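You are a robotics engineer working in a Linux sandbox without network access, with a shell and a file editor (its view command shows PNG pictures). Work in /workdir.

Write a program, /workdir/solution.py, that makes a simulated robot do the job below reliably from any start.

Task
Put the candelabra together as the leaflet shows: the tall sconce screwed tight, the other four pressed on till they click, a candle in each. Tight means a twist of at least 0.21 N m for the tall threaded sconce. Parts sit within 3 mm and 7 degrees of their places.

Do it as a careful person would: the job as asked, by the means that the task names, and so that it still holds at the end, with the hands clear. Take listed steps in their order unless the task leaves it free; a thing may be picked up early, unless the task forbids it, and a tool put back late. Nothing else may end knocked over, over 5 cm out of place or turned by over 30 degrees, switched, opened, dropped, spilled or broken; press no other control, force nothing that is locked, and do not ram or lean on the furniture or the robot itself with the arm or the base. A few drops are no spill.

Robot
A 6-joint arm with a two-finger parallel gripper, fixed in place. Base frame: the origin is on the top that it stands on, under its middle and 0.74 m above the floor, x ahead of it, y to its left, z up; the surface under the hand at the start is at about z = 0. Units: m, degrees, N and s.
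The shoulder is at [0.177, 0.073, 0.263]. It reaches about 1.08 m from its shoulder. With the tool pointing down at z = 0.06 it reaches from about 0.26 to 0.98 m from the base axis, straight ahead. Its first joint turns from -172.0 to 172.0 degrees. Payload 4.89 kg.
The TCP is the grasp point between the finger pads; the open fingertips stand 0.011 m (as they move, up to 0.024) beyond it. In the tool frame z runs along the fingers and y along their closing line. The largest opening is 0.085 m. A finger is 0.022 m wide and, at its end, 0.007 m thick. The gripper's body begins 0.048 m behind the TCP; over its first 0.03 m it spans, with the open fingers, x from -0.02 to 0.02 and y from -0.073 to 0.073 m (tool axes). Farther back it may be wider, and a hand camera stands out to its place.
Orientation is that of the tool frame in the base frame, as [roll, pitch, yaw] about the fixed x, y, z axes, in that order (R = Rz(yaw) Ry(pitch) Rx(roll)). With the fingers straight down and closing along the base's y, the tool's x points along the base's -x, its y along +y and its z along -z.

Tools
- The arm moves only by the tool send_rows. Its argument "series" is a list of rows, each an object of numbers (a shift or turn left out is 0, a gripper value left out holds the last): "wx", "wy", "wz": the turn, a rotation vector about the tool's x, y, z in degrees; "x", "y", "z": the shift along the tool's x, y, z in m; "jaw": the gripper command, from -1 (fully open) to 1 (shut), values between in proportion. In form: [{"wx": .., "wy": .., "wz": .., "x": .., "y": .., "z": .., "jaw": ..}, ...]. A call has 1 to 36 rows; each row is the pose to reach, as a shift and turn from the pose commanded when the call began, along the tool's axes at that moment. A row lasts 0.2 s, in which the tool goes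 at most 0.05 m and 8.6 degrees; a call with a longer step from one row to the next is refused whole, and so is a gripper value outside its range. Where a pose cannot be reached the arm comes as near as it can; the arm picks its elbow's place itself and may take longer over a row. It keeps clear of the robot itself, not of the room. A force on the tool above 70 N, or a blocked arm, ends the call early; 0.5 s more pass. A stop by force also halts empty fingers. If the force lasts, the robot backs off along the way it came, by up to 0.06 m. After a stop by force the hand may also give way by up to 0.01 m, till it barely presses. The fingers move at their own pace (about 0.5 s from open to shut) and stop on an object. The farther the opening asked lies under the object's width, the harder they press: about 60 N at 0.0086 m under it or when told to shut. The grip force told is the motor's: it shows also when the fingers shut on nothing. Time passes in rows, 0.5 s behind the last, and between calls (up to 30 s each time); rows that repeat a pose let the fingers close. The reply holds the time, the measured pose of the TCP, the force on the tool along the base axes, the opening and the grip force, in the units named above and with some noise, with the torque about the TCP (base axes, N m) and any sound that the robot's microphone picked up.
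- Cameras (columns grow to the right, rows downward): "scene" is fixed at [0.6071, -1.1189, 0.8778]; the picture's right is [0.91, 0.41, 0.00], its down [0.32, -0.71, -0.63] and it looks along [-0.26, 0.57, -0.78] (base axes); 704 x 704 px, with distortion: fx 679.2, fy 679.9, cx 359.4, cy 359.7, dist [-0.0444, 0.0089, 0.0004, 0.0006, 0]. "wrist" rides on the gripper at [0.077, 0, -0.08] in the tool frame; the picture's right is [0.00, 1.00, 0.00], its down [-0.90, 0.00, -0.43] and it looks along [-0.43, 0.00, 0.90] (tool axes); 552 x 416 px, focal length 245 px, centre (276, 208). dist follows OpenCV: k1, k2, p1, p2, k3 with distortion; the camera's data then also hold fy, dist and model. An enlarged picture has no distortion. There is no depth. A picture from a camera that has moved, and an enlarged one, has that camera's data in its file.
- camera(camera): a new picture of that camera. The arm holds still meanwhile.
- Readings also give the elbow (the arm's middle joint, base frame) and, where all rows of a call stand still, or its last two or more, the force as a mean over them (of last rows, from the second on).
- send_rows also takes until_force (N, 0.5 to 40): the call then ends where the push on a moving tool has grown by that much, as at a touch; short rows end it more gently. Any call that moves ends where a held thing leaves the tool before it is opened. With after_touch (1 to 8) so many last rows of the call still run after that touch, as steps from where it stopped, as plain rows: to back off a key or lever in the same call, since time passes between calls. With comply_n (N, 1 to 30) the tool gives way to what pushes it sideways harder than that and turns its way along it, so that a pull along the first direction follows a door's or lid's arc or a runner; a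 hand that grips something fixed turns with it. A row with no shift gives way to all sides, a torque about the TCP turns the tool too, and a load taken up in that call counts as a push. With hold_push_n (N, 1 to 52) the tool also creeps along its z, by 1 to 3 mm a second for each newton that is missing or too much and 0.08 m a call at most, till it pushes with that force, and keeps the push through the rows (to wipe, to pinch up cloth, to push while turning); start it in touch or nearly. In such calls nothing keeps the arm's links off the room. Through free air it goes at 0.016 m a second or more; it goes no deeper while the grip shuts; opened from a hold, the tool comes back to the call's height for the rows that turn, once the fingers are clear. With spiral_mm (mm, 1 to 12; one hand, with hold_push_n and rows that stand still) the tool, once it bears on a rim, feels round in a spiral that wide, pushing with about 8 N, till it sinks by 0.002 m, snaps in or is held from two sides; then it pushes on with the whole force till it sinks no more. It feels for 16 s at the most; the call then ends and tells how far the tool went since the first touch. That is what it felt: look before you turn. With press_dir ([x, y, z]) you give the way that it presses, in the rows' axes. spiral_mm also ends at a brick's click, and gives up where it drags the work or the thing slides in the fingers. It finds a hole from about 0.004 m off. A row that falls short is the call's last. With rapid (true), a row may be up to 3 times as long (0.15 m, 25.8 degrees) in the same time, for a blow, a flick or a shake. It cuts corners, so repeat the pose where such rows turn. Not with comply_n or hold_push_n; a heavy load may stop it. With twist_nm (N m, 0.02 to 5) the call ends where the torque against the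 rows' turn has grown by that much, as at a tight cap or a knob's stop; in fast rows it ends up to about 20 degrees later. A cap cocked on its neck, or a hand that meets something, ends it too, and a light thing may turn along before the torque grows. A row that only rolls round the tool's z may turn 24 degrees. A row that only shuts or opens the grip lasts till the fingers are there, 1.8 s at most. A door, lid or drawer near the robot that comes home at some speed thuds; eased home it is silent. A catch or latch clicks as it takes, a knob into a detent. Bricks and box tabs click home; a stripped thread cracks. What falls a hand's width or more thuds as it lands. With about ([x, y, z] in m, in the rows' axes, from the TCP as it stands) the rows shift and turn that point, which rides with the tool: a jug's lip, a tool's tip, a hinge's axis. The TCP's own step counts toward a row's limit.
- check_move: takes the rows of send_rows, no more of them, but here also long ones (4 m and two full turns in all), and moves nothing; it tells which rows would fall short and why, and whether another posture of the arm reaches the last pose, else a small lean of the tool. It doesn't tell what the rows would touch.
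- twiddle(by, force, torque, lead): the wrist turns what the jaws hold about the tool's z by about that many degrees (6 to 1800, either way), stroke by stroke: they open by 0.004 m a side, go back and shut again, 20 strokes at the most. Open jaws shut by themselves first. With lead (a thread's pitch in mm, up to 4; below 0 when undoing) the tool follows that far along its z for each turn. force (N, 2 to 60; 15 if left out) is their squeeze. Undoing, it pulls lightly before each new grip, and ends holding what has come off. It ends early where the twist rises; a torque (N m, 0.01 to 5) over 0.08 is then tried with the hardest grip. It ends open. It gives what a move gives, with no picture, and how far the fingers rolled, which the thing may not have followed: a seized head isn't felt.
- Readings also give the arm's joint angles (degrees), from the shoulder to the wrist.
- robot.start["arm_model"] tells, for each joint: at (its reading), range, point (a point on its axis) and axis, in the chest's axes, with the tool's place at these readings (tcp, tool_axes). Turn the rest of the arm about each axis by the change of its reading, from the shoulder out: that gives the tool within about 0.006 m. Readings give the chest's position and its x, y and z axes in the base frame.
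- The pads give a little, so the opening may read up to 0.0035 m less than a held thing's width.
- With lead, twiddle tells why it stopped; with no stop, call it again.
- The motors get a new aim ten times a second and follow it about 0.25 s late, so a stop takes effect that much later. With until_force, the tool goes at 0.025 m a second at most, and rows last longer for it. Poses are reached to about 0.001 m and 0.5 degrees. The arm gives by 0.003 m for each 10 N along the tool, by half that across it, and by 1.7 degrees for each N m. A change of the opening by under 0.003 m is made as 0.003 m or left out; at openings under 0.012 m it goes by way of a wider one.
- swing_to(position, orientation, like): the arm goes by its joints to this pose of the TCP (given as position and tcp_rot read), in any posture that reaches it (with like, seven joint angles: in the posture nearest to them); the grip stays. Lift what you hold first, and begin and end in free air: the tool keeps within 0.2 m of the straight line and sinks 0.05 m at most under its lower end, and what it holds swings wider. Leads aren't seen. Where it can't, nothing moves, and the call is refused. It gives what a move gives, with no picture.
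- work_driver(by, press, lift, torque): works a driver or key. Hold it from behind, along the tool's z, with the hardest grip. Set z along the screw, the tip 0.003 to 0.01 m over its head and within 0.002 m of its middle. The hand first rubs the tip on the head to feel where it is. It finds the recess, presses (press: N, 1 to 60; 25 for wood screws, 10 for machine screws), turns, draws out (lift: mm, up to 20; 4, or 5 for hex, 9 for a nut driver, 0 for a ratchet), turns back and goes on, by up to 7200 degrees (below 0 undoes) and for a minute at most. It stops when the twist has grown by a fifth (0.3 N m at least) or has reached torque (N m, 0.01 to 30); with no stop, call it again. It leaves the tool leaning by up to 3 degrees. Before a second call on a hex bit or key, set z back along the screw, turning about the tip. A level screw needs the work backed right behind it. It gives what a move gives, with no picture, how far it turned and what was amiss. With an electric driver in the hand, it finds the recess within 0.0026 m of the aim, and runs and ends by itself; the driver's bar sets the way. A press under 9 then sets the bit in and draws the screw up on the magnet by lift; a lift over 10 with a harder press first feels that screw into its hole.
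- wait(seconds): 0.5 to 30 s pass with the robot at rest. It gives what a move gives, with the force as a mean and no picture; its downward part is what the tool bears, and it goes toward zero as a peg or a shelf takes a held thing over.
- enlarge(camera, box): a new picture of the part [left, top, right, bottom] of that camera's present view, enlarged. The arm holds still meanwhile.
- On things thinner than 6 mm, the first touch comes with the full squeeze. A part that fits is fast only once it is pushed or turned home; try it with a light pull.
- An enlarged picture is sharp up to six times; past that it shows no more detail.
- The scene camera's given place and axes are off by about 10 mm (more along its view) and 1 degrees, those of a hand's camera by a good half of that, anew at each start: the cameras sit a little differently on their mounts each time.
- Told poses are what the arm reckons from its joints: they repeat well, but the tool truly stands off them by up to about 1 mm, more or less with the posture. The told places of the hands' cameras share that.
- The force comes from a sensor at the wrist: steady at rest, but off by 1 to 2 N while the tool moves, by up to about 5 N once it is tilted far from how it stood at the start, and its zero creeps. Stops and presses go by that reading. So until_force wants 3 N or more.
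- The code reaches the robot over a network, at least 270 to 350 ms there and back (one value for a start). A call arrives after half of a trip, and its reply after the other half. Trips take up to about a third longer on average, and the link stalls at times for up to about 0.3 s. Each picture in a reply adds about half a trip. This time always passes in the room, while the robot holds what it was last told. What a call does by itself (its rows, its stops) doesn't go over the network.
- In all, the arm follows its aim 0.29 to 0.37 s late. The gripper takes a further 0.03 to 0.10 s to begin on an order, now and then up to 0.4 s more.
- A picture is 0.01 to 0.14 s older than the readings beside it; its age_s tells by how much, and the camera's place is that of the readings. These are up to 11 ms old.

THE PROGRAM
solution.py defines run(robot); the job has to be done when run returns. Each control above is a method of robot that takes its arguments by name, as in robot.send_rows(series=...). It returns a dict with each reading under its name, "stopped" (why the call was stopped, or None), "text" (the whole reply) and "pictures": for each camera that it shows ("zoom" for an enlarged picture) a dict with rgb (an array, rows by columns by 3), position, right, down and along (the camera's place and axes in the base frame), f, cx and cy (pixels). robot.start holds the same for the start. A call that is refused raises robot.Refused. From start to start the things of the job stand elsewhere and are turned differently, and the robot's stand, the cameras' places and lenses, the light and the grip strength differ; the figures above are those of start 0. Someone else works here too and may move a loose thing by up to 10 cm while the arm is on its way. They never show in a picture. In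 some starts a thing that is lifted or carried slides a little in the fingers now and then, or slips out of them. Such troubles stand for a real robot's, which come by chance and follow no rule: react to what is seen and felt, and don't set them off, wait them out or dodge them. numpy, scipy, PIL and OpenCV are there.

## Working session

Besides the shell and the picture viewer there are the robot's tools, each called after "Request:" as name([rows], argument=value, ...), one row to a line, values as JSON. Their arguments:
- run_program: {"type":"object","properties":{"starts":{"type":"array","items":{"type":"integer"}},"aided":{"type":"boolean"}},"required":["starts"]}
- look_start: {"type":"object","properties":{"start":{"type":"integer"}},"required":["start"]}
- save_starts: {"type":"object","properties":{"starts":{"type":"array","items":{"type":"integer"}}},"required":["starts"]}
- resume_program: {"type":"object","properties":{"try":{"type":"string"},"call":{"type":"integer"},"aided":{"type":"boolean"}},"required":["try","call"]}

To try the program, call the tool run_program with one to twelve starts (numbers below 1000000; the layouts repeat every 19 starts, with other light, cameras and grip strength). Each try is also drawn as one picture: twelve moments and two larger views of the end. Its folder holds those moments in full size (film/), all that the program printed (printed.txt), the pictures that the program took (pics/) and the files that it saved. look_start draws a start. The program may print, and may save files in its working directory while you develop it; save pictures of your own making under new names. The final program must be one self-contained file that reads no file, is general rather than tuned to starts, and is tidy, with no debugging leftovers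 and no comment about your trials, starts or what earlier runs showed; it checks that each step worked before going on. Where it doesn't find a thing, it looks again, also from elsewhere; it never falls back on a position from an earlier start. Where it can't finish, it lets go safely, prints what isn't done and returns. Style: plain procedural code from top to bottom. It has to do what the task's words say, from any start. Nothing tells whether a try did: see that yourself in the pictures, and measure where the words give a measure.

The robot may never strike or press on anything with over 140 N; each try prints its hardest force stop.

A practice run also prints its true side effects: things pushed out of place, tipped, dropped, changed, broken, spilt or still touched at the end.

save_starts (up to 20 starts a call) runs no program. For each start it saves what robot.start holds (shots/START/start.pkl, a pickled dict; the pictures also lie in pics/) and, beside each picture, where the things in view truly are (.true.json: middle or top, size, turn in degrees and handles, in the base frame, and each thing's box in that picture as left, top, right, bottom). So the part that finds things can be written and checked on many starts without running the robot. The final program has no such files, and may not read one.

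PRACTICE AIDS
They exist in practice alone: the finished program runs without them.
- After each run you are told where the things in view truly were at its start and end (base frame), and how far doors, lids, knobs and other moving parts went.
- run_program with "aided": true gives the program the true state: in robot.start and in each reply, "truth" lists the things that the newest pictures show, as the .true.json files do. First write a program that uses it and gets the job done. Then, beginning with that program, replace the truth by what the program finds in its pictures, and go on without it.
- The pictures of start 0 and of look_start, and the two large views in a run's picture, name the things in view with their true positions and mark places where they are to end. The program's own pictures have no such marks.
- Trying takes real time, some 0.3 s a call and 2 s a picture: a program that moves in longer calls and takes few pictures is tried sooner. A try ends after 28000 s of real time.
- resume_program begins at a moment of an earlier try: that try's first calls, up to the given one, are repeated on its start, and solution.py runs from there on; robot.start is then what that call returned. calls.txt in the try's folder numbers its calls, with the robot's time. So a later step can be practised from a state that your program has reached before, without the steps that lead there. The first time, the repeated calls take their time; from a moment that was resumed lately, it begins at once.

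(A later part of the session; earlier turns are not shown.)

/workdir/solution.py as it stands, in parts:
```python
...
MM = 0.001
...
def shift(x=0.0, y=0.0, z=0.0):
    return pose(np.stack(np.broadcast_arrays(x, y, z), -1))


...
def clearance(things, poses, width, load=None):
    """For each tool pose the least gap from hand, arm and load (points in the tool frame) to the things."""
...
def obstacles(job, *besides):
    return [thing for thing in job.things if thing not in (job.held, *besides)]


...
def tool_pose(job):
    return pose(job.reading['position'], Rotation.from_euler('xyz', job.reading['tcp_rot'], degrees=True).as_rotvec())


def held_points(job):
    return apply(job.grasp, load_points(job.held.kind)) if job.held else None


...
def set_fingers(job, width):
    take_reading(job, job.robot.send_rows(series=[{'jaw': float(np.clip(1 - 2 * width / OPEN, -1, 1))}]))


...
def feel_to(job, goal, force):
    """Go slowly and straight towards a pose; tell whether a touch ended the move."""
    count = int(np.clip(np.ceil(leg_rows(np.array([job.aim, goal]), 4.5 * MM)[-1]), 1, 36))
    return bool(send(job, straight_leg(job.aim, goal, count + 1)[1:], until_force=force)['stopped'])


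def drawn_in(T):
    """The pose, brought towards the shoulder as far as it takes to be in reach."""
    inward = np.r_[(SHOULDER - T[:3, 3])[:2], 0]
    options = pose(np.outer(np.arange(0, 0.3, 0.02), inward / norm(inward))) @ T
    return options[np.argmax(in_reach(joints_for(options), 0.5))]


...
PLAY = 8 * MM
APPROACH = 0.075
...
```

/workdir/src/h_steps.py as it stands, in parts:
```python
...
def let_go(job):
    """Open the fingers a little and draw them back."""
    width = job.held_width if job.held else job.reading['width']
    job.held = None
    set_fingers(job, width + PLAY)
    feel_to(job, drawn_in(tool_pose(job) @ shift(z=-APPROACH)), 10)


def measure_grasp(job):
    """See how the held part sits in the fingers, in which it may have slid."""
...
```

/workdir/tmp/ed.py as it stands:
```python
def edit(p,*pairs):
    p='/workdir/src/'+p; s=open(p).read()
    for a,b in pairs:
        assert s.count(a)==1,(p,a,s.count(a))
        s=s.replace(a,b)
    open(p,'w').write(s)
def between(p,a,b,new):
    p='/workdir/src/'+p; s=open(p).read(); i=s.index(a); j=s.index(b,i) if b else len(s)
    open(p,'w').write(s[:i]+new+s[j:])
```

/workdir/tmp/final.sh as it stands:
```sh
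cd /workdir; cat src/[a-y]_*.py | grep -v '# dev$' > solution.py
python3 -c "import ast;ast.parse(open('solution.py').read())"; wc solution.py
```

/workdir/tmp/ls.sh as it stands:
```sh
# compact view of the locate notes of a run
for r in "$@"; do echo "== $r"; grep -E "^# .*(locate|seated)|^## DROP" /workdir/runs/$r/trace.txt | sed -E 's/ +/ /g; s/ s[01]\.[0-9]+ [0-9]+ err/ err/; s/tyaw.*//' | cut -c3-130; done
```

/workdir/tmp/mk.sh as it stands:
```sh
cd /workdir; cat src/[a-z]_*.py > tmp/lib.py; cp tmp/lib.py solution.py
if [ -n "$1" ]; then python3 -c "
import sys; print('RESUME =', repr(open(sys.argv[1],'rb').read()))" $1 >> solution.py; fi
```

```bash
cd /workdir; grep -E "^# .*(locate|seated|lower|foot foot)|^##" runs/056_start96/trace.txt | sed -E 's/ +/ /g; s/ s[01]\.[0-9]+ [0-9]+ err/ err/; s/tyaw.*//' | cut -c3-120 | awk '/checkpoint 5/{p=1} p' | head -75; echo; grep -n -B12 -A6 -m1 "locate long arm" runs/056_start70/trace.txt | tail -8 | cut -c1-210; awk '/locate long arm/{p=1} p' runs/056_start70/trace.txt | head -14 | cut -c1-220
```

```text
 checkpoint 5 after call 470, 1523 s, cpu 329
82 [474] 1534s locate drip sconce at [ 530.6 -773.4 16.5] tilt 0.1 yaw -0.4 m0.86 err [-0.4 -0.4 -0.5] ttilt 0 
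 DROP drip sconce at [ 567.5 -520.6 181.8] off 6
85 [498] 1593s foot foot at [ 499.2 -500.5 60.4] tilt 0.0 yaw -104.5 m0.82 s0.48 [ 3.5 -0.7 10.9] err [-0.8 -0.5 0.4] 
86 [505] 1610s locate drip sconce at [ 621.4 -659. 16.6] tilt 179.9 yaw 179.5 m0.85 err [-0.6 0. -0.4] ttilt 180 
89 [526] 1671s foot foot at [ 499. -500.3 60.4] tilt 0.0 yaw -104.5 m0.81 s0.47 [ 3.5 -0.7 10.9] err [-1. -0.3 0.4] tt
90 [534] 1687s locate drip sconce at [ 572.7 -519.2 122. ] tilt 4.6 yaw -10.3 m0.15 err [118.7 99.8 105. ] ttilt 0 
91 [541] 1705s locate drip sconce at [ 454.1 -619.2 16.8] tilt 0.1 yaw -0.2 m0.83 err [ 0.1 -0.2 -0.2] ttilt 0 
94 [562] 1755s foot foot at [ 499.4 -499.9 60.4] tilt 0.0 yaw -104.7 m0.81 s0.47 [ 3.5 -0.7 10.9] err [0.4 0.1 0.4] tt
95 [568] 1770s locate drip sconce at [ 442.4 -781.2 16.6] tilt 0.3 yaw -1.1 m0.85 err [-0.6 -0.2 -0.4] ttilt 0 
 DROP drip sconce at [ 575. -515. 141.8] off 6
98 [594] 1834s foot foot at [ 499.1 -500.2 60.3] tilt 0.0 yaw -104.7 m0.73 s0.50 [ 3.5 -0.7 10.9] err [ 0.1 -0.2 0.3] 
99 [601] 1850s locate drip sconce at [ 584.7 -490.3 16.6] tilt 2.1 yaw -0.9 m0.86 err [-0.3 -0.3 -0.4] ttilt 2 
102 [618] 1896s locate drip sconce at [ 373. -743. 26.2] tilt 0.1 yaw 0.2 m0.86 err [-0. 0. 0.2] ttilt 0 
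 DROP drip sconce at [ 570.7 -525.1 160.4] off 6
105 [642] 1954s foot foot at [ 499.2 -500.2 60.5] tilt 0.0 yaw -104.7 m0.78 s0.47 [ 3.5 -0.7 10.9] err [ 0.2 -0.2 0.5]
106 [649] 1970s locate drip sconce at [ 571.3 -519.1 127.3] tilt 2.4 yaw -16.6 m0.15 err [119.3 104.9 110.3] ttilt 0 
107 [655] 1984s locate drip sconce at [ 309. -892.8 26.1] tilt 0.2 yaw 1.3 m0.87 err [-0. 0.2 0.1] ttilt 0 
110 [670] 2022s locate drip sconce at [ 240.6 -499.7 25.8] tilt 0.1 yaw 1.1 m0.87 err [-0.4 0.3 -0.2] ttilt 0 
 DROP drip sconce at [ 567.6 -517.2 171.9] off 6
113 [696] 2085s foot foot at [ 499.1 -499.7 60.5] tilt 0.0 yaw -104.7 m0.76 s0.46 [ 3.5 -0.7 10.9] err [0.1 0.3 0.5] t
114 [703] 2100s locate drip sconce at [ 572.3 -519.3 123.8] tilt 5.1 yaw -10.4 m0.13 err [120.3 104.7 106.8] ttilt 0 
115 [710] 2119s locate drip sconce at [ 451.9 -624.4 16.5] tilt 0.1 yaw 1.9 m0.85 err [-0.1 -0.4 -0.5] ttilt 0 
118 [732] 2175s foot foot at [ 498.7 -499.7 60.4] tilt 0.0 yaw -105.1 m0.76 s0.51 [ 3.5 -0.7 10.9] err [-0.3 0.3 0.4] 
119 [738] 2190s locate drip sconce at [ 570.2 -521. 122.2] tilt 8.7 yaw -17.6 m0.13 err [115.2 104. 105.2] ttilt 0 
120 [744] 2202s locate drip sconce at [ 451.2 -621.6 44.9] tilt 5.6 yaw 37.6 m0.19 err [-3.8 3.4 27.9] ttilt 0 
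121 [750] 2215s locate drip sconce at [ 260.1 -639.4 26.1] tilt 0.1 yaw -163.5 m0.85 err [ 0.1 -0.4 0.1] ttilt 0 
126 [764] 2246s lower drip sconce at [ 573.1 -521.2 126.1] tilt 0.4 yaw -45.3 m0.00 s0.00 [0.7 1.7 0.2]
128 [772] 2269s seated drip sconce at [ 572.5 -520.7 124.6] tilt 0.1 yaw -45.2 m0.00 s0.00 [0.1 0.2 0.5]
 checkpoint 6 after call 772, 2269 s, cpu 389
129 [778] 2281s locate drip sconce at [ 454.9 -625.2 16.6] tilt 0.2 yaw 0.5 m0.80 err [-0.1 -0.2 -0.4] ttilt 0 
132 [801] 2335s foot foot at [ 498.6 -499.8 60.4] tilt 0.0 yaw -105.4 m0.79 s0.45 [ 3.5 -0.7 10.9] err [-0.4 0.2 0.4] 
133 [807] 2350s locate drip sconce at [ 427.8 -478.7 124.4] tilt 4.5 yaw -19.8 m0.15 err [-144.2 42.3 -0.6] ttilt 0 
134 [818] 2374s locate drip sconce at [ 461.3 -622.9 16.5] tilt 0.2 yaw -3.7 m0.83 err [ 0.3 0.1 -0.5] ttilt 0 
137 [840] 2426s foot foot at [ 498. -499.7 60.4] tilt 0.0 yaw -105.9 m0.82 s0.49 [ 3.5 -0.7 10.9] err [-0. 0.3 0.4] tt
138 [847] 2445s locate tall sconce at [ 447.5 -637.1 31.2] tilt 65.4 yaw -138.6 m0.32 err [ -50.5 -137.1 -97.8] ttilt 
139 [853] 2461s locate drip sconce at [ 460.3 -627.5 16.4] tilt 0.2 yaw -2.1 m0.82 err [ 0.3 -0.5 -0.6] ttilt 0 
142 [876] 2517s foot foot at [ 497.6 -499.1 60.4] tilt 0.0 yaw -106.1 m0.77 s0.47 [ 3.5 -0.7 10.9] err [-0.4 0.9 0.4] 
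143 [882] 2531s locate drip sconce at [ 424.3 -480.9 121.5] tilt 7.9 yaw -15.5 m0.14 err [-146.7 40.1 -3.5] ttilt 0 
144 [893] 2556s locate drip sconce at [ 460.8 -625.2 16.6] tilt 0.2 yaw -2.5 m0.82 err [-0.2 -0.2 -0.4] ttilt 0 
147 [915] 2608s foot foot at [ 497.6 -499.6 60.3] tilt 0.0 yaw -106.3 m0.76 s0.48 [ 3.5 -0.7 10.9] err [-0.4 0.4 0.3] 
148 [922] 2627s locate tall sconce at [ 451.9 -634.6 26.2] tilt 82.3 yaw -123.2 m0.33 err [ -46.1 -134.6 -102.8] ttilt
149 [928] 2644s locate drip sconce at [ 460.8 -625.3 16.3] tilt 0.2 yaw 0.7 m0.83 err [-0.2 -0.3 -0.7] ttilt 0 
152 [948] 2694s foot foot at [ 497.1 -499. 60.5] tilt 0.0 yaw -106.5 m0.79 s0.51 [ 3.5 -0.7 10.9] err [ 0.1 -0. 0.5] t
153 [954] 2708s locate drip sconce at [ 424.2 -480.8 122.1] tilt 7.1 yaw -19.2 m0.14 err [-145.8 41.2 -2.9] ttilt 0 
154 [961] 2725s locate drip sconce at [ 464.4 -622.9 38.8] tilt 20.2 yaw 74.2 m0.22 err [ 1.4 12.1 21.8] ttilt 0 
155 [968] 2747s locate drip sconce at [ 462.8 -634.6 17. ] tilt 0.2 yaw 2.5 m0.84 err [-0.2 0.4 0. ] ttilt 0 
158 [989] 2801s foot foot at [ 497.3 -499.5 60.3] tilt 0.0 yaw -106.5 m0.81 s0.52 [ 3.5 -0.7 10.9] err [ 0.3 -0.5 0.3]
159 [995] 2816s locate drip sconce at [ 428.1 -476.5 123.1] tilt 5.4 yaw -16.5 m0.16 err [-141.9 45.5 -1.9] ttilt 0 
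160 [1001] 2830s locate drip sconce at [ 512. -752.3 17.1] tilt 0.3 yaw 0.7 m0.83 err [ 0. -0.3 0.1] ttilt 0 
165 [1014] 2859s lower drip sconce at [ 424.8 -478.7 126.3] tilt 0.7 yaw -166.4 m0.00 s0.00 [0.3 1.5 0.2]
167 [1020] 2875s seated drip sconce at [ 424.3 -478.1 124.6] tilt 0.1 yaw -166.5 m0.00 s0.00 [ 0.4 -0.2 0.6]
 checkpoint 7 after call 1020, 2875 s, cpu 440
168 [1068] 2984s foot foot at [ 497.6 -499.4 60.3] tilt 0.0 yaw -106.4 m0.78 s0.45 [ 3.5 -0.7 10.9] err [ 0.6 -0.4 0.3
169 [1074] 3003s locate drip sconce at [ 529.9 -395.1 80.1] tilt 8.2 yaw 72.3 m0.08 err [-40.1 125.9 -44.9] ttilt 0 
170 [1124] 3122s foot foot at [ 497.4 -499.3 60.3] tilt 0.0 yaw -106.4 m0.77 s0.46 [ 3.5 -0.7 10.9] err [ 0.4 -0.3 0.3
171 [1130] 3139s locate drip sconce at [ 525.4 -397.9 86.1] tilt 11.6 yaw 72.1 m0.14 err [100.4 80.1 -38.9] ttilt 0 
172 [1182] 3270s foot foot at [ 497.4 -499.6 60.3] tilt 0.0 yaw -106.5 m0.78 s0.52 [ 3.5 -0.7 10.9] err [ 0.4 -0.6 0.3
173 [1189] 3295s locate drip sconce at [ 532.6 -396.4 84.9] tilt 7.1 yaw 73.8 m0.09 err [-37.4 124.6 -40.1] ttilt 0 
174 [1239] 3411s foot foot at [ 497.1 -499.6 60.2] tilt 0.0 yaw -106.4 m0.72 s0.46 [ 3.5 -0.7 10.9] err [ 0.1 -0.6 0.2
175 [1245] 3428s locate drip sconce at [ 528.6 -394.3 80.3] tilt 9.6 yaw 71.3 m0.10 err [103.6 83.7 -44.7] ttilt 0 
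176 [1295] 3552s foot foot at [ 497.3 -499.3 60.3] tilt 0.0 yaw -106.5 m0.77 s0.47 [ 3.5 -0.7 10.9] err [ 0.3 -0.3 0.3
177 [1301] 3572s locate drip sconce at [ 529.6 -394.5 79.4] tilt 8.3 yaw 73.4 m0.09 err [-40.4 126.5 -45.6] ttilt 0 
178 [1351] 3690s foot foot at [ 497.3 -499.4 60.4] tilt 0.0 yaw -106.5 m0.75 s0.46 [ 3.5 -0.7 10.9] err [ 0.3 -0.4 0.4
179 [1357] 3708s locate drip sconce at [ 528.8 -400.1 82.8] tilt 7.7 yaw 71.4 m0.14 err [-41.2 120.9 -42.2] ttilt 0 
180 [1408] 3832s foot foot at [ 497.2 -499.4 60.3] tilt 0.0 yaw -106.5 m0.81 s0.54 [ 3.5 -0.7 10.9] err [ 0.2 -0.4 0.3
181 [1414] 3849s locate drip sconce at [ 533. -396.6 84.2] tilt 7.7 yaw 74.2 m0.09 err [-37. 124.4 -40.8] ttilt 0 

49-  68  224.7 send n25   -> p[ 158.2 -684.9  296.8] r[179.9   0.  100. ] f[ 0.  -0.5  0.2] t[0.07, 0.01, 0.0] w19.7 g0  
50:# 6 [69] 225s locate long arm at [ 162.5 -710.5   18.5] tilt 0.6 yaw 79.6 m0.76 s1.00 2 err [ 0.5 -0.5  0.5] ttilt 0 tyaw 80.0
51-# 7 [69] 225s rested long arm at [ 162.2 -710.5   17.5] tilt 0.0 yaw 79.6 m0.00 s0.00 1.0 err [ 0.2 -0.5 -0.5] ttilt 0 tyaw 80.0
52-  70  234.3 send n1  jaw0.25 -> p[ 158.1 -685.   296.7] r[179.9   0.  100. ] f[ 0.  -0.1  0.1] t[0.03, 0.03, 0.0] w31.6 g0  
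53-  71  236.8 send n7   -> p[ 161.6 -710.5  110. ] r[179.8   0.1  79.8] f[0.6 0.1 0.5] t[-0.04, 0.09, 0.0] w31.6 g0  
54-# 8 [72] 237s second long arm at [ 161.8 -710.2   17.5] tilt 0.1 yaw -100.3 m0.70 s0.89 [-0.4  0.3 -0. ] err [-0.2 -0.2 -0.5] ttilt 0 tyaw 80.0
55-  73  238.9 send n3   -> p[ 161.5 -710.5  110. ] r[179.8   0.1  79.9] f[ 0.  -0.2  0.4] t[0.01, 0.02, 0.0] w31.6 g0  
56-  74  243.2 send n17 {'until_force': 6}  -> p[ 161.5 -710.6   42.2] r[179.9   0.   79.9] f[-0.4  0.1  1.2] t[-0.01, -0.02, 0.01] w31.6 g0  stopped in row 17: the force on the tool changed by as much as was a
# 6 [69] 225s locate long arm at [ 162.5 -710.5   18.5] tilt 0.6 yaw 79.6 m0.76 s1.00 2 err [ 0.5 -0.5  0.5] ttilt 0 tyaw 80.0
# 7 [69] 225s rested long arm at [ 162.2 -710.5   17.5] tilt 0.0 yaw 79.6 m0.00 s0.00 1.0 err [ 0.2 -0.5 -0.5] ttilt 0 tyaw 80.0
  70  234.3 send n1  jaw0.25 -> p[ 158.1 -685.   296.7] r[179.9   0.  100. ] f[ 0.  -0.1  0.1] t[0.03, 0.03, 0.0] w31.6 g0  
  71  236.8 send n7   -> p[ 161.6 -710.5  110. ] r[179.8   0.1  79.8] f[0.6 0.1 0.5] t[-0.04, 0.09, 0.0] w31.6 g0  
# 8 [72] 237s second long arm at [ 161.8 -710.2   17.5] tilt 0.1 yaw -100.3 m0.70 s0.89 [-0.4  0.3 -0. ] err [-0.2 -0.2 -0.5] ttilt 0 tyaw 80.0
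  73  238.9 send n3   -> p[ 161.5 -710.5  110. ] r[179.8   0.1  79.9] f[ 0.  -0.2  0.4] t[0.01, 0.02, 0.0] w31.6 g0  
  74  243.2 send n17 {'until_force': 6}  -> p[ 161.5 -710.6   42.2] r[179.9   0.   79.9] f[-0.4  0.1  1.2] t[-0.01, -0.02, 0.01] w31.6 g0  stopped in row 17: the force on the tool changed by as much as was ask
  75  244.6 send n1  jaw0.07 -> p[ 161.5 -710.6   42.1] r[179.8   0.1  79.9] f[-0.3  0.1  0.4] t[-0.05, 0.01, 0.01] w39.4 g0  
  76  249.0 send n17 {'until_force': 10}  -> p[ 161.6 -710.2  116.9] r[179.8   0.1  79.9] f[ 0.3 -0.3 -0.7] t[0.02, 0.06, -0.02] w39.4 g0  
  77  253.4 send n17   -> p[ 431.9 -347.2  460.2] r[-179.7    0.1  119.8] f[ 0.   0.5 -0.1] t[-0.09, 0.0, -0.01] w39.4 g0  
  79  256.8 send n9   -> p[ 464.9 -408.5  200.9] r[-179.7    0.   119.8] f[0.  0.7 0.6] t[-0.11, 0.03, -0.01] w39.4 g0  
  81  263.4 send n25   -> p[ 459.8 -393.9  201.3] r[180.   -0.2 -80.4] f[ 0.5 -0.4  0.3] t[0.04, 0.08, -0.02] w39.4 g0  
  83  269.2 send n21   -> p[ 456.5 -398.9  201.2] r[-179.8   -0.2  149.7] f[-0.2  0.3 -0.3] t[-0.06, 0.01, 0.0] w39.4 g0  
  84  274.5 send n21   -> p[ 453.  -404.1  201.3] r[-179.8    0.1   20.1] f[ 0.2  0.2 -0.2] t[-0.05, 0.04, -0.01] w39.4 g0  
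```

```bash
cd /workdir; sh tmp/ls.sh 056_start70 | head -8; grep -E "^# .*second long" runs/056_start70/trace.txt | cut -c1-200;  sed -n '/^  95 /,/^ 112 /p' runs/056_start70/trace.txt | cut -c1-200; sed -n '/^ 719 /,/^ 722 /p;/^ 712 /,/^ 719 /p' runs/056_start96/trace.txt | cut -c1-220
```

```text
== 056_start70
6 [69] 225s locate long arm at [ 162.5 -710.5 18.5] tilt 0.6 yaw 79.6 m0.76 err [ 0.5 -0.5 0.5] ttilt 0 
10 [105] 340s locate long arm at [ 460.1 -400.3 65.6] tilt 2.6 yaw -0.6 m0.04 err [301.1 222.7 47.6] ttilt 0 
11 [112] 378s locate long arm at [ 159. -622.9 18.3] tilt 0.8 yaw 79.5 m0.75 err [-0. 0.1 0.3] ttilt 0 
19 [132] 435s seated long arm at [ 460.2 -400.1 64.8] tilt 0.5 yaw -0.1 m0.00 s0.00 [ 0.1 -0. 0.5]
20 [138] 448s locate bead at [ 250.4 -650.2 24.8] tilt 0.5 yaw 0.8 m0.81 err [ 0.4 -0.2 -0.2] ttilt 0 
27 [155] 488s seated bead at [ 460.2 -400.7 81.2] tilt 0.5 yaw -120.2 m0.00 s0.00 [ 0.7 -1.2 0.4]
28 [159] 497s locate short arm at [ 170.1 -215.3 17.6] tilt 1.3 yaw 90.0 m0.82 err [ 0.1 -0.3 -0.4] ttilt 0 
# 8 [72] 237s second long arm at [ 161.8 -710.2   17.5] tilt 0.1 yaw -100.3 m0.70 s0.89 [-0.4  0.3 -0. ] err [-0.2 -0.2 -0.5] ttilt 0 tyaw 80.0
# 13 [116] 395s second long arm at [ 158.4 -622.6   17.5] tilt 0.1 yaw -100.6 m0.67 s0.89 [-0.4  0.2  0. ] err [-0.6  0.4 -0.5] ttilt 0 tyaw 80.0
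# 18 [132] 435s second long arm at [ 460.2 -400.1   64.8] tilt 0.5 yaw -0.1 m0.73 s0.80 [-0.2  0.4 -0. ] err [ 0.2 -0.1 -0.2] ttilt 0 tyaw 180.0
 712 2125.0 send n8   -> p[ 452.2 -624.7  121. ] r[ 180.     0.  -141.9] f[-0.2  0.  -0.7] t[0.04, 0.0, 0.04] w35.8 g0  
# 117 [713] 2125s second drip sconce at [ 452.1 -624.    16.5] tilt 0.1 yaw 38.2 m0.82 s1.00 [ 0.3  0.5 -0. ] err [ 0.1  0.  -0.5] ttilt 0 tyaw -163.0
 714 2127.1 send n3   -> p[ 453.  -624.3  121.1] r[ 180.     0.  -141.9] f[-0.4 -0.3 -0.4] t[0.08, -0.05, 0.04] w35.8 g0  
 715 2128.8 send n3   -> p[ 452.4 -623.6  121.3] r[ 180.     0.  -141.9] f[-0.6 -0.1 -0.2] t[0.05, -0.07, 0.02] w35.8 g0  
 716 2133.2 send n17 {'until_force': 6}  -> p[ 451.9 -624.    46.5] r[ 180.     0.  -141.9] f[-0.3  0.3 -0.2] t[-0.03, -0.03, 0.03] w35.8 g0  
 717 2134.6 send n1  jaw1.00 -> p[ 451.9 -623.9   46.5] r[ 180.     0.  -141.9] f[-0.2  0.3  0. ] t[0.03, -0.02, 0.02] w27.2 g64  
 718 2137.0 send n17 {'until_force': 9}  -> p[ 451.9 -624.1   70.5] r[-179.9    0.  -141.9] f[-0.3  0.4 -1.3] t[-0.04, -0.04, 0.02] w26.9 g64  stopped in row 8: the force on the tool changed by as much as was aske
 719 2138.8 send n17 {'until_force': 9}  -> p[ 451.2 -623.5   73.5] r[-179.9   -0.2 -141.9] f[-1.6 -2.8 -9.1] t[-0.04, -0.05, 0.02] w26.9 g64  stopped in row 5: the force on the tool changed by as much as was aske
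 719 2138.8 send n17 {'until_force': 9}  -> p[ 451.2 -623.5   73.5] r[-179.9   -0.2 -141.9] f[-1.6 -2.8 -9.1] t[-0.04, -0.05, 0.02] w26.9 g64  stopped in row 5: the force on the tool changed by as much as was aske
 720 2141.1 send n1  jaw0.16 -> p[ 451.2 -623.6   71.8] r[-179.9   -0.2 -141.9] f[-0.4 -0.4 -0.7] t[0.12, -0.04, 0.0] w35.5 g0  
 721 2145.5 send n17 {'until_force': 10}  -> p[ 451.8 -623.9  150.2] r[-179.9    0.3 -141.9] f[-0.3  0.1 -0.6] t[0.02, -0.02, 0.01] w35.5 g0  
 722 2151.8 send n26   -> p[ 626.1 -281.7  379.7] r[-180.    29.9   60.1] f[ 0.2  0.9 -0.3] t[-0.14, -0.02, -0.03] w35.5 g0  
```

```bash
cd /workdir/tmp && cat > e1.py <<'EOF'
from ed import *
between('h_steps.py','def lift(job):','def measure_grasp(job):','''def let_go(job):
    """Open the fingers a little and draw them back."""
    width = job.held_width if job.held else job.reading['width']
    job.held = None
    set_fingers(job, width + PLAY)
    feel_to(job, drawn_in(tool_pose(job) @ shift(z=-APPROACH)), 10)


def lift(job):
    """Raise the held part by feel, as far as there is room above it; if it does not come free, leave it there."""
    name, start, heights = job.held.kind.name, tool_pose(job), np.linspace(0.012, 0.075, 8)
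    gap = clearance(obstacles(job), shift(z=heights) @ start, job.held_width, held_points(job))
    blocked = np.cumsum((gap < 0) & (np.cumsum(gap > 0) > 0))
    if feel_to(job, shift(z=heights[np.argmax(np.minimum(gap, 2 * MM) + heights * MM - blocked)]) @ start, 9):
        feel_to(job, start, 4)
        let_go(job)
        raise RuntimeError(f'the {name} does not come free')


''')
EOF
python3 e1.py && cd .. && sh tmp/mk.sh && grep -n "checkpoint" runs/056_start96/trace.txt; sed -n '/^ 773 /,/^ 786 /p' runs/056_start96/trace.txt | cut -c1-150;  sh tmp/mk.sh runs/056_start96/check6.pkl; echo "STOP_AFTER = 7" >> solution.py
```

```text
49:## checkpoint 1 after call 69, 212 s, cpu 61
107:## checkpoint 2 after call 135, 414 s, cpu 109
133:## checkpoint 3 after call 158, 467 s, cpu 111
276:## checkpoint 4 after call 319, 1031 s, cpu 298
411:## checkpoint 5 after call 470, 1523 s, cpu 329
670:## checkpoint 6 after call 772, 2269 s, cpu 389
873:## checkpoint 7 after call 1020, 2875 s, cpu 440
 773 2274.1 send n15   -> p[ 444.6 -632.9  114.7] r[-179.9   15.1 -140.1] f[-0.6  0.3  0.6] t[0.0, -0.04, 0.03] w35.5 g0  
 775 2276.3 send n3   -> p[ 444.6 -632.8  148.5] r[-179.9   15.  -140.2] f[-0.6  0.4  0.6] t[-0.03, -0.04, 0.01] w35.5 g0  
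 776 2279.5 send n11   -> p[ 419. -612.  148.] r[179.8  30.1 159.8] f[0.3 2.3 1.2] t[-0.2, 0.09, -0.14] w35.5 g0  
 777 2281.1 send n3   -> p[ 419.1 -612.4  108.9] r[179.8  30.1 159.9] f[0.5 3.1 0.9] t[-0.32, 0.1, -0.17] w35.5 g0  
# 129 [778] 2281s locate drip sconce at [ 454.9 -625.2   16.6] tilt 0.2 yaw 0.5 m0.80 s1.00 2 err [-0.1 -0.2 -0.4] ttilt 0 tyaw 159.0
# 130 [778] 2281s rested drip sconce at [ 455.  -625.1   16.5] tilt 0.0 yaw 1.0 m0.00 s0.00 0.1 err [-0.  -0.1 -0.5] ttilt 0 tyaw 159.0
 779 2284.1 send n1  jaw0.16 -> p[ 419.1 -612.3  108.7] r[179.8  30.1 159.9] f[0.2 3.  0.8] t[-0.31, 0.08, -0.15] w35.5 g0  
 780 2286.0 send n4   -> p[ 419.1 -611.7  148.6] r[179.8  30.1 159.9] f[0.3 2.8 1.4] t[-0.28, 0.11, -0.18] w35.5 g0  
 781 2289.4 send n12   -> p[ 437.4 -641.5  148.3] r[-179.8   15.2 -136.4] f[-0.6 -0.1 -0.1] t[0.03, -0.05, 0.02] w35.5 g0  
 782 2291.1 send n3   -> p[ 437.4 -641.6  114.3] r[-179.8   15.2 -136.5] f[-0.6  1.  -0.4] t[-0.08, -0.08, 0.02] w35.5 g0  
# 131 [783] 2291s second drip sconce at [ 454.9 -625.1   16.5] tilt 0.2 yaw 43.5 m0.79 s1.00 [-0.1  0.1 -0. ] err [-0.1 -0.1 -0.5] ttilt 0 tyaw 159.0
 784 2293.2 send n3   -> p[ 437.4 -641.6  114.5] r[-179.8   15.2 -136.5] f[-0.5  0.8 -0.1] t[-0.07, -0.07, 0.03] w35.5 g0  
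 785 2297.6 send n17 {'until_force': 6}  -> p[ 451.8 -628.4   41.9] r[-179.8   15.2 -136.5] f[-0.6  0.1  0.5] t[0.0, -0.05, 0.06] w35.5 g0  
 786 2299.0 send n1  jaw1.00 -> p[ 451.6 -628.6   42.3] r[-179.8   15.2 -136.5] f[-0.5  0.1  0.7] t[0.01, 0.04, 0.06] w27.5 g64  
```

Request:
resume_program(try="056_start96", call=772, aided=true)

```text
start 96: the program ran to its end; ended at 2337 s after 31 calls; force stops 0; side effects: ca cup long a on the floor; ca cup short b on the floor; picture: runs/057_start96/film.png
truly, at the start (base frame, m): iron candelabra foot middle [0.433, -0.553, 0.068], turned 102.0 degrees; long cross arm middle [0.196, -0.853, 0.018], turned -108.0 degrees; short red candle middle [0.38, -0.335, 0.068], turned 90.0 degrees; short red candle middle [0.38, -0.275, 0.068], turned 90.0 degrees; short cross arm middle [0.2, -0.303, 0.018], turned -4.0 degrees; short red candle middle [0.38, -0.215, 0.068], turned 90.0 degrees; short red candle middle [0.315, -0.305, 0.068], turned 90.0 degrees; oak spacer bead middle [0.3, -0.75, 0.025], turned 90.0 degrees; short red candle middle [0.315, -0.245, 0.068], turned 90.0 degrees; drip sconce middle [0.309, -0.893, 0.026], turned 24.0 degrees; drip sconce middle [0.531, -0.773, 0.017], turned -59.0 degrees; drip sconce middle [0.443, -0.781, 0.017], turned 7.0 degrees; drip sconce middle [0.373, -0.743, 0.026], turned 124.0 degrees; tall threaded sconce middle [0.283, -0.657, 0.024], turned 109.0 degrees; candelabra leaflet middle [0.023, -0.619, 0.133], turned 88.0 degrees; blue felt board middle [0.295, -0.55, 0.018], turned 90.0 degrees
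truly, at the end (base frame, m): iron candelabra foot middle [0.499, -0.5, 0.06], turned 75.0 degrees; long cross arm middle [0.499, -0.5, 0.064], turned -106.0 degrees; short red candle middle [0.38, -0.335, 0.068], turned 90.0 degrees; short red candle middle [0.38, -0.275, 0.068], turned 90.0 degrees; short cross arm middle [0.499, -0.5, 0.106], turned -15.0 degrees; short red candle middle [0.38, -0.215, 0.068], turned 90.0 degrees; short red candle middle [0.315, -0.305, 0.068], turned 90.0 degrees; oak spacer bead middle [0.499, -0.501, 0.082], turned 103.0 degrees; short red candle middle [0.315, -0.245, 0.068], turned 90.0 degrees; drip sconce middle [0.426, -0.48, 0.125], turned 158.0 degrees; drip sconce middle [0.572, -0.52, 0.125], turned -90.0 degrees; tall threaded sconce middle [0.499, -0.5, 0.129], turned 129.0 degrees; blue felt board middle [0.295, -0.55, 0.018], turned 90.0 degrees
Giving up: stop here.
Not fitted: drip sconce, drip sconce, candle, candle, candle, candle, candle.
time 2337 calls 802 cpu 5 None
```

```bash
cd /workdir; cp -r src bak/src_ctx5b; sh tmp/final.sh; awk 'length>120{print FILENAME": "FNR": "length}' solution.py; grep -nE "note\(|checkpoint|resume|finish\(|# dev|DEV|pickle|open\(" solution.py; python3 -m pyflakes solution.py 2>&1 | head; python3 - <<'EOF'
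import ast,re
s=open('/workdir/solution.py').read(); t=ast.parse(s)
names=[n.name for n in t.body if isinstance(n,(ast.FunctionDef,ast.ClassDef))]
for n in t.body:
    if isinstance(n,ast.Assign):
        for x in ast.walk(n.targets[0]):
            if isinstance(x,ast.Name): names.append(x.id)
print([n for n in names if len(re.findall(r'\b'+n+r'\b',s))<2])
for f in [n for n in t.body if isinstance(n,ast.FunctionDef)]:
    st={x.id for x in ast.walk(f) if isinstance(x,ast.Name) and isinstance(x.ctx,ast.Store)}|{a.arg for a in f.args.args}
    ld={x.id for x in ast.walk(f) if isinstance(x,ast.Name) and isinstance(x.ctx,ast.Load)}
    if st-ld-{'_'}: print(f.name,st-ld-{'_'})
EOF
```

```text
 1652 10522 81500 solution.py
python3.13: No module named pyflakes
[]
```

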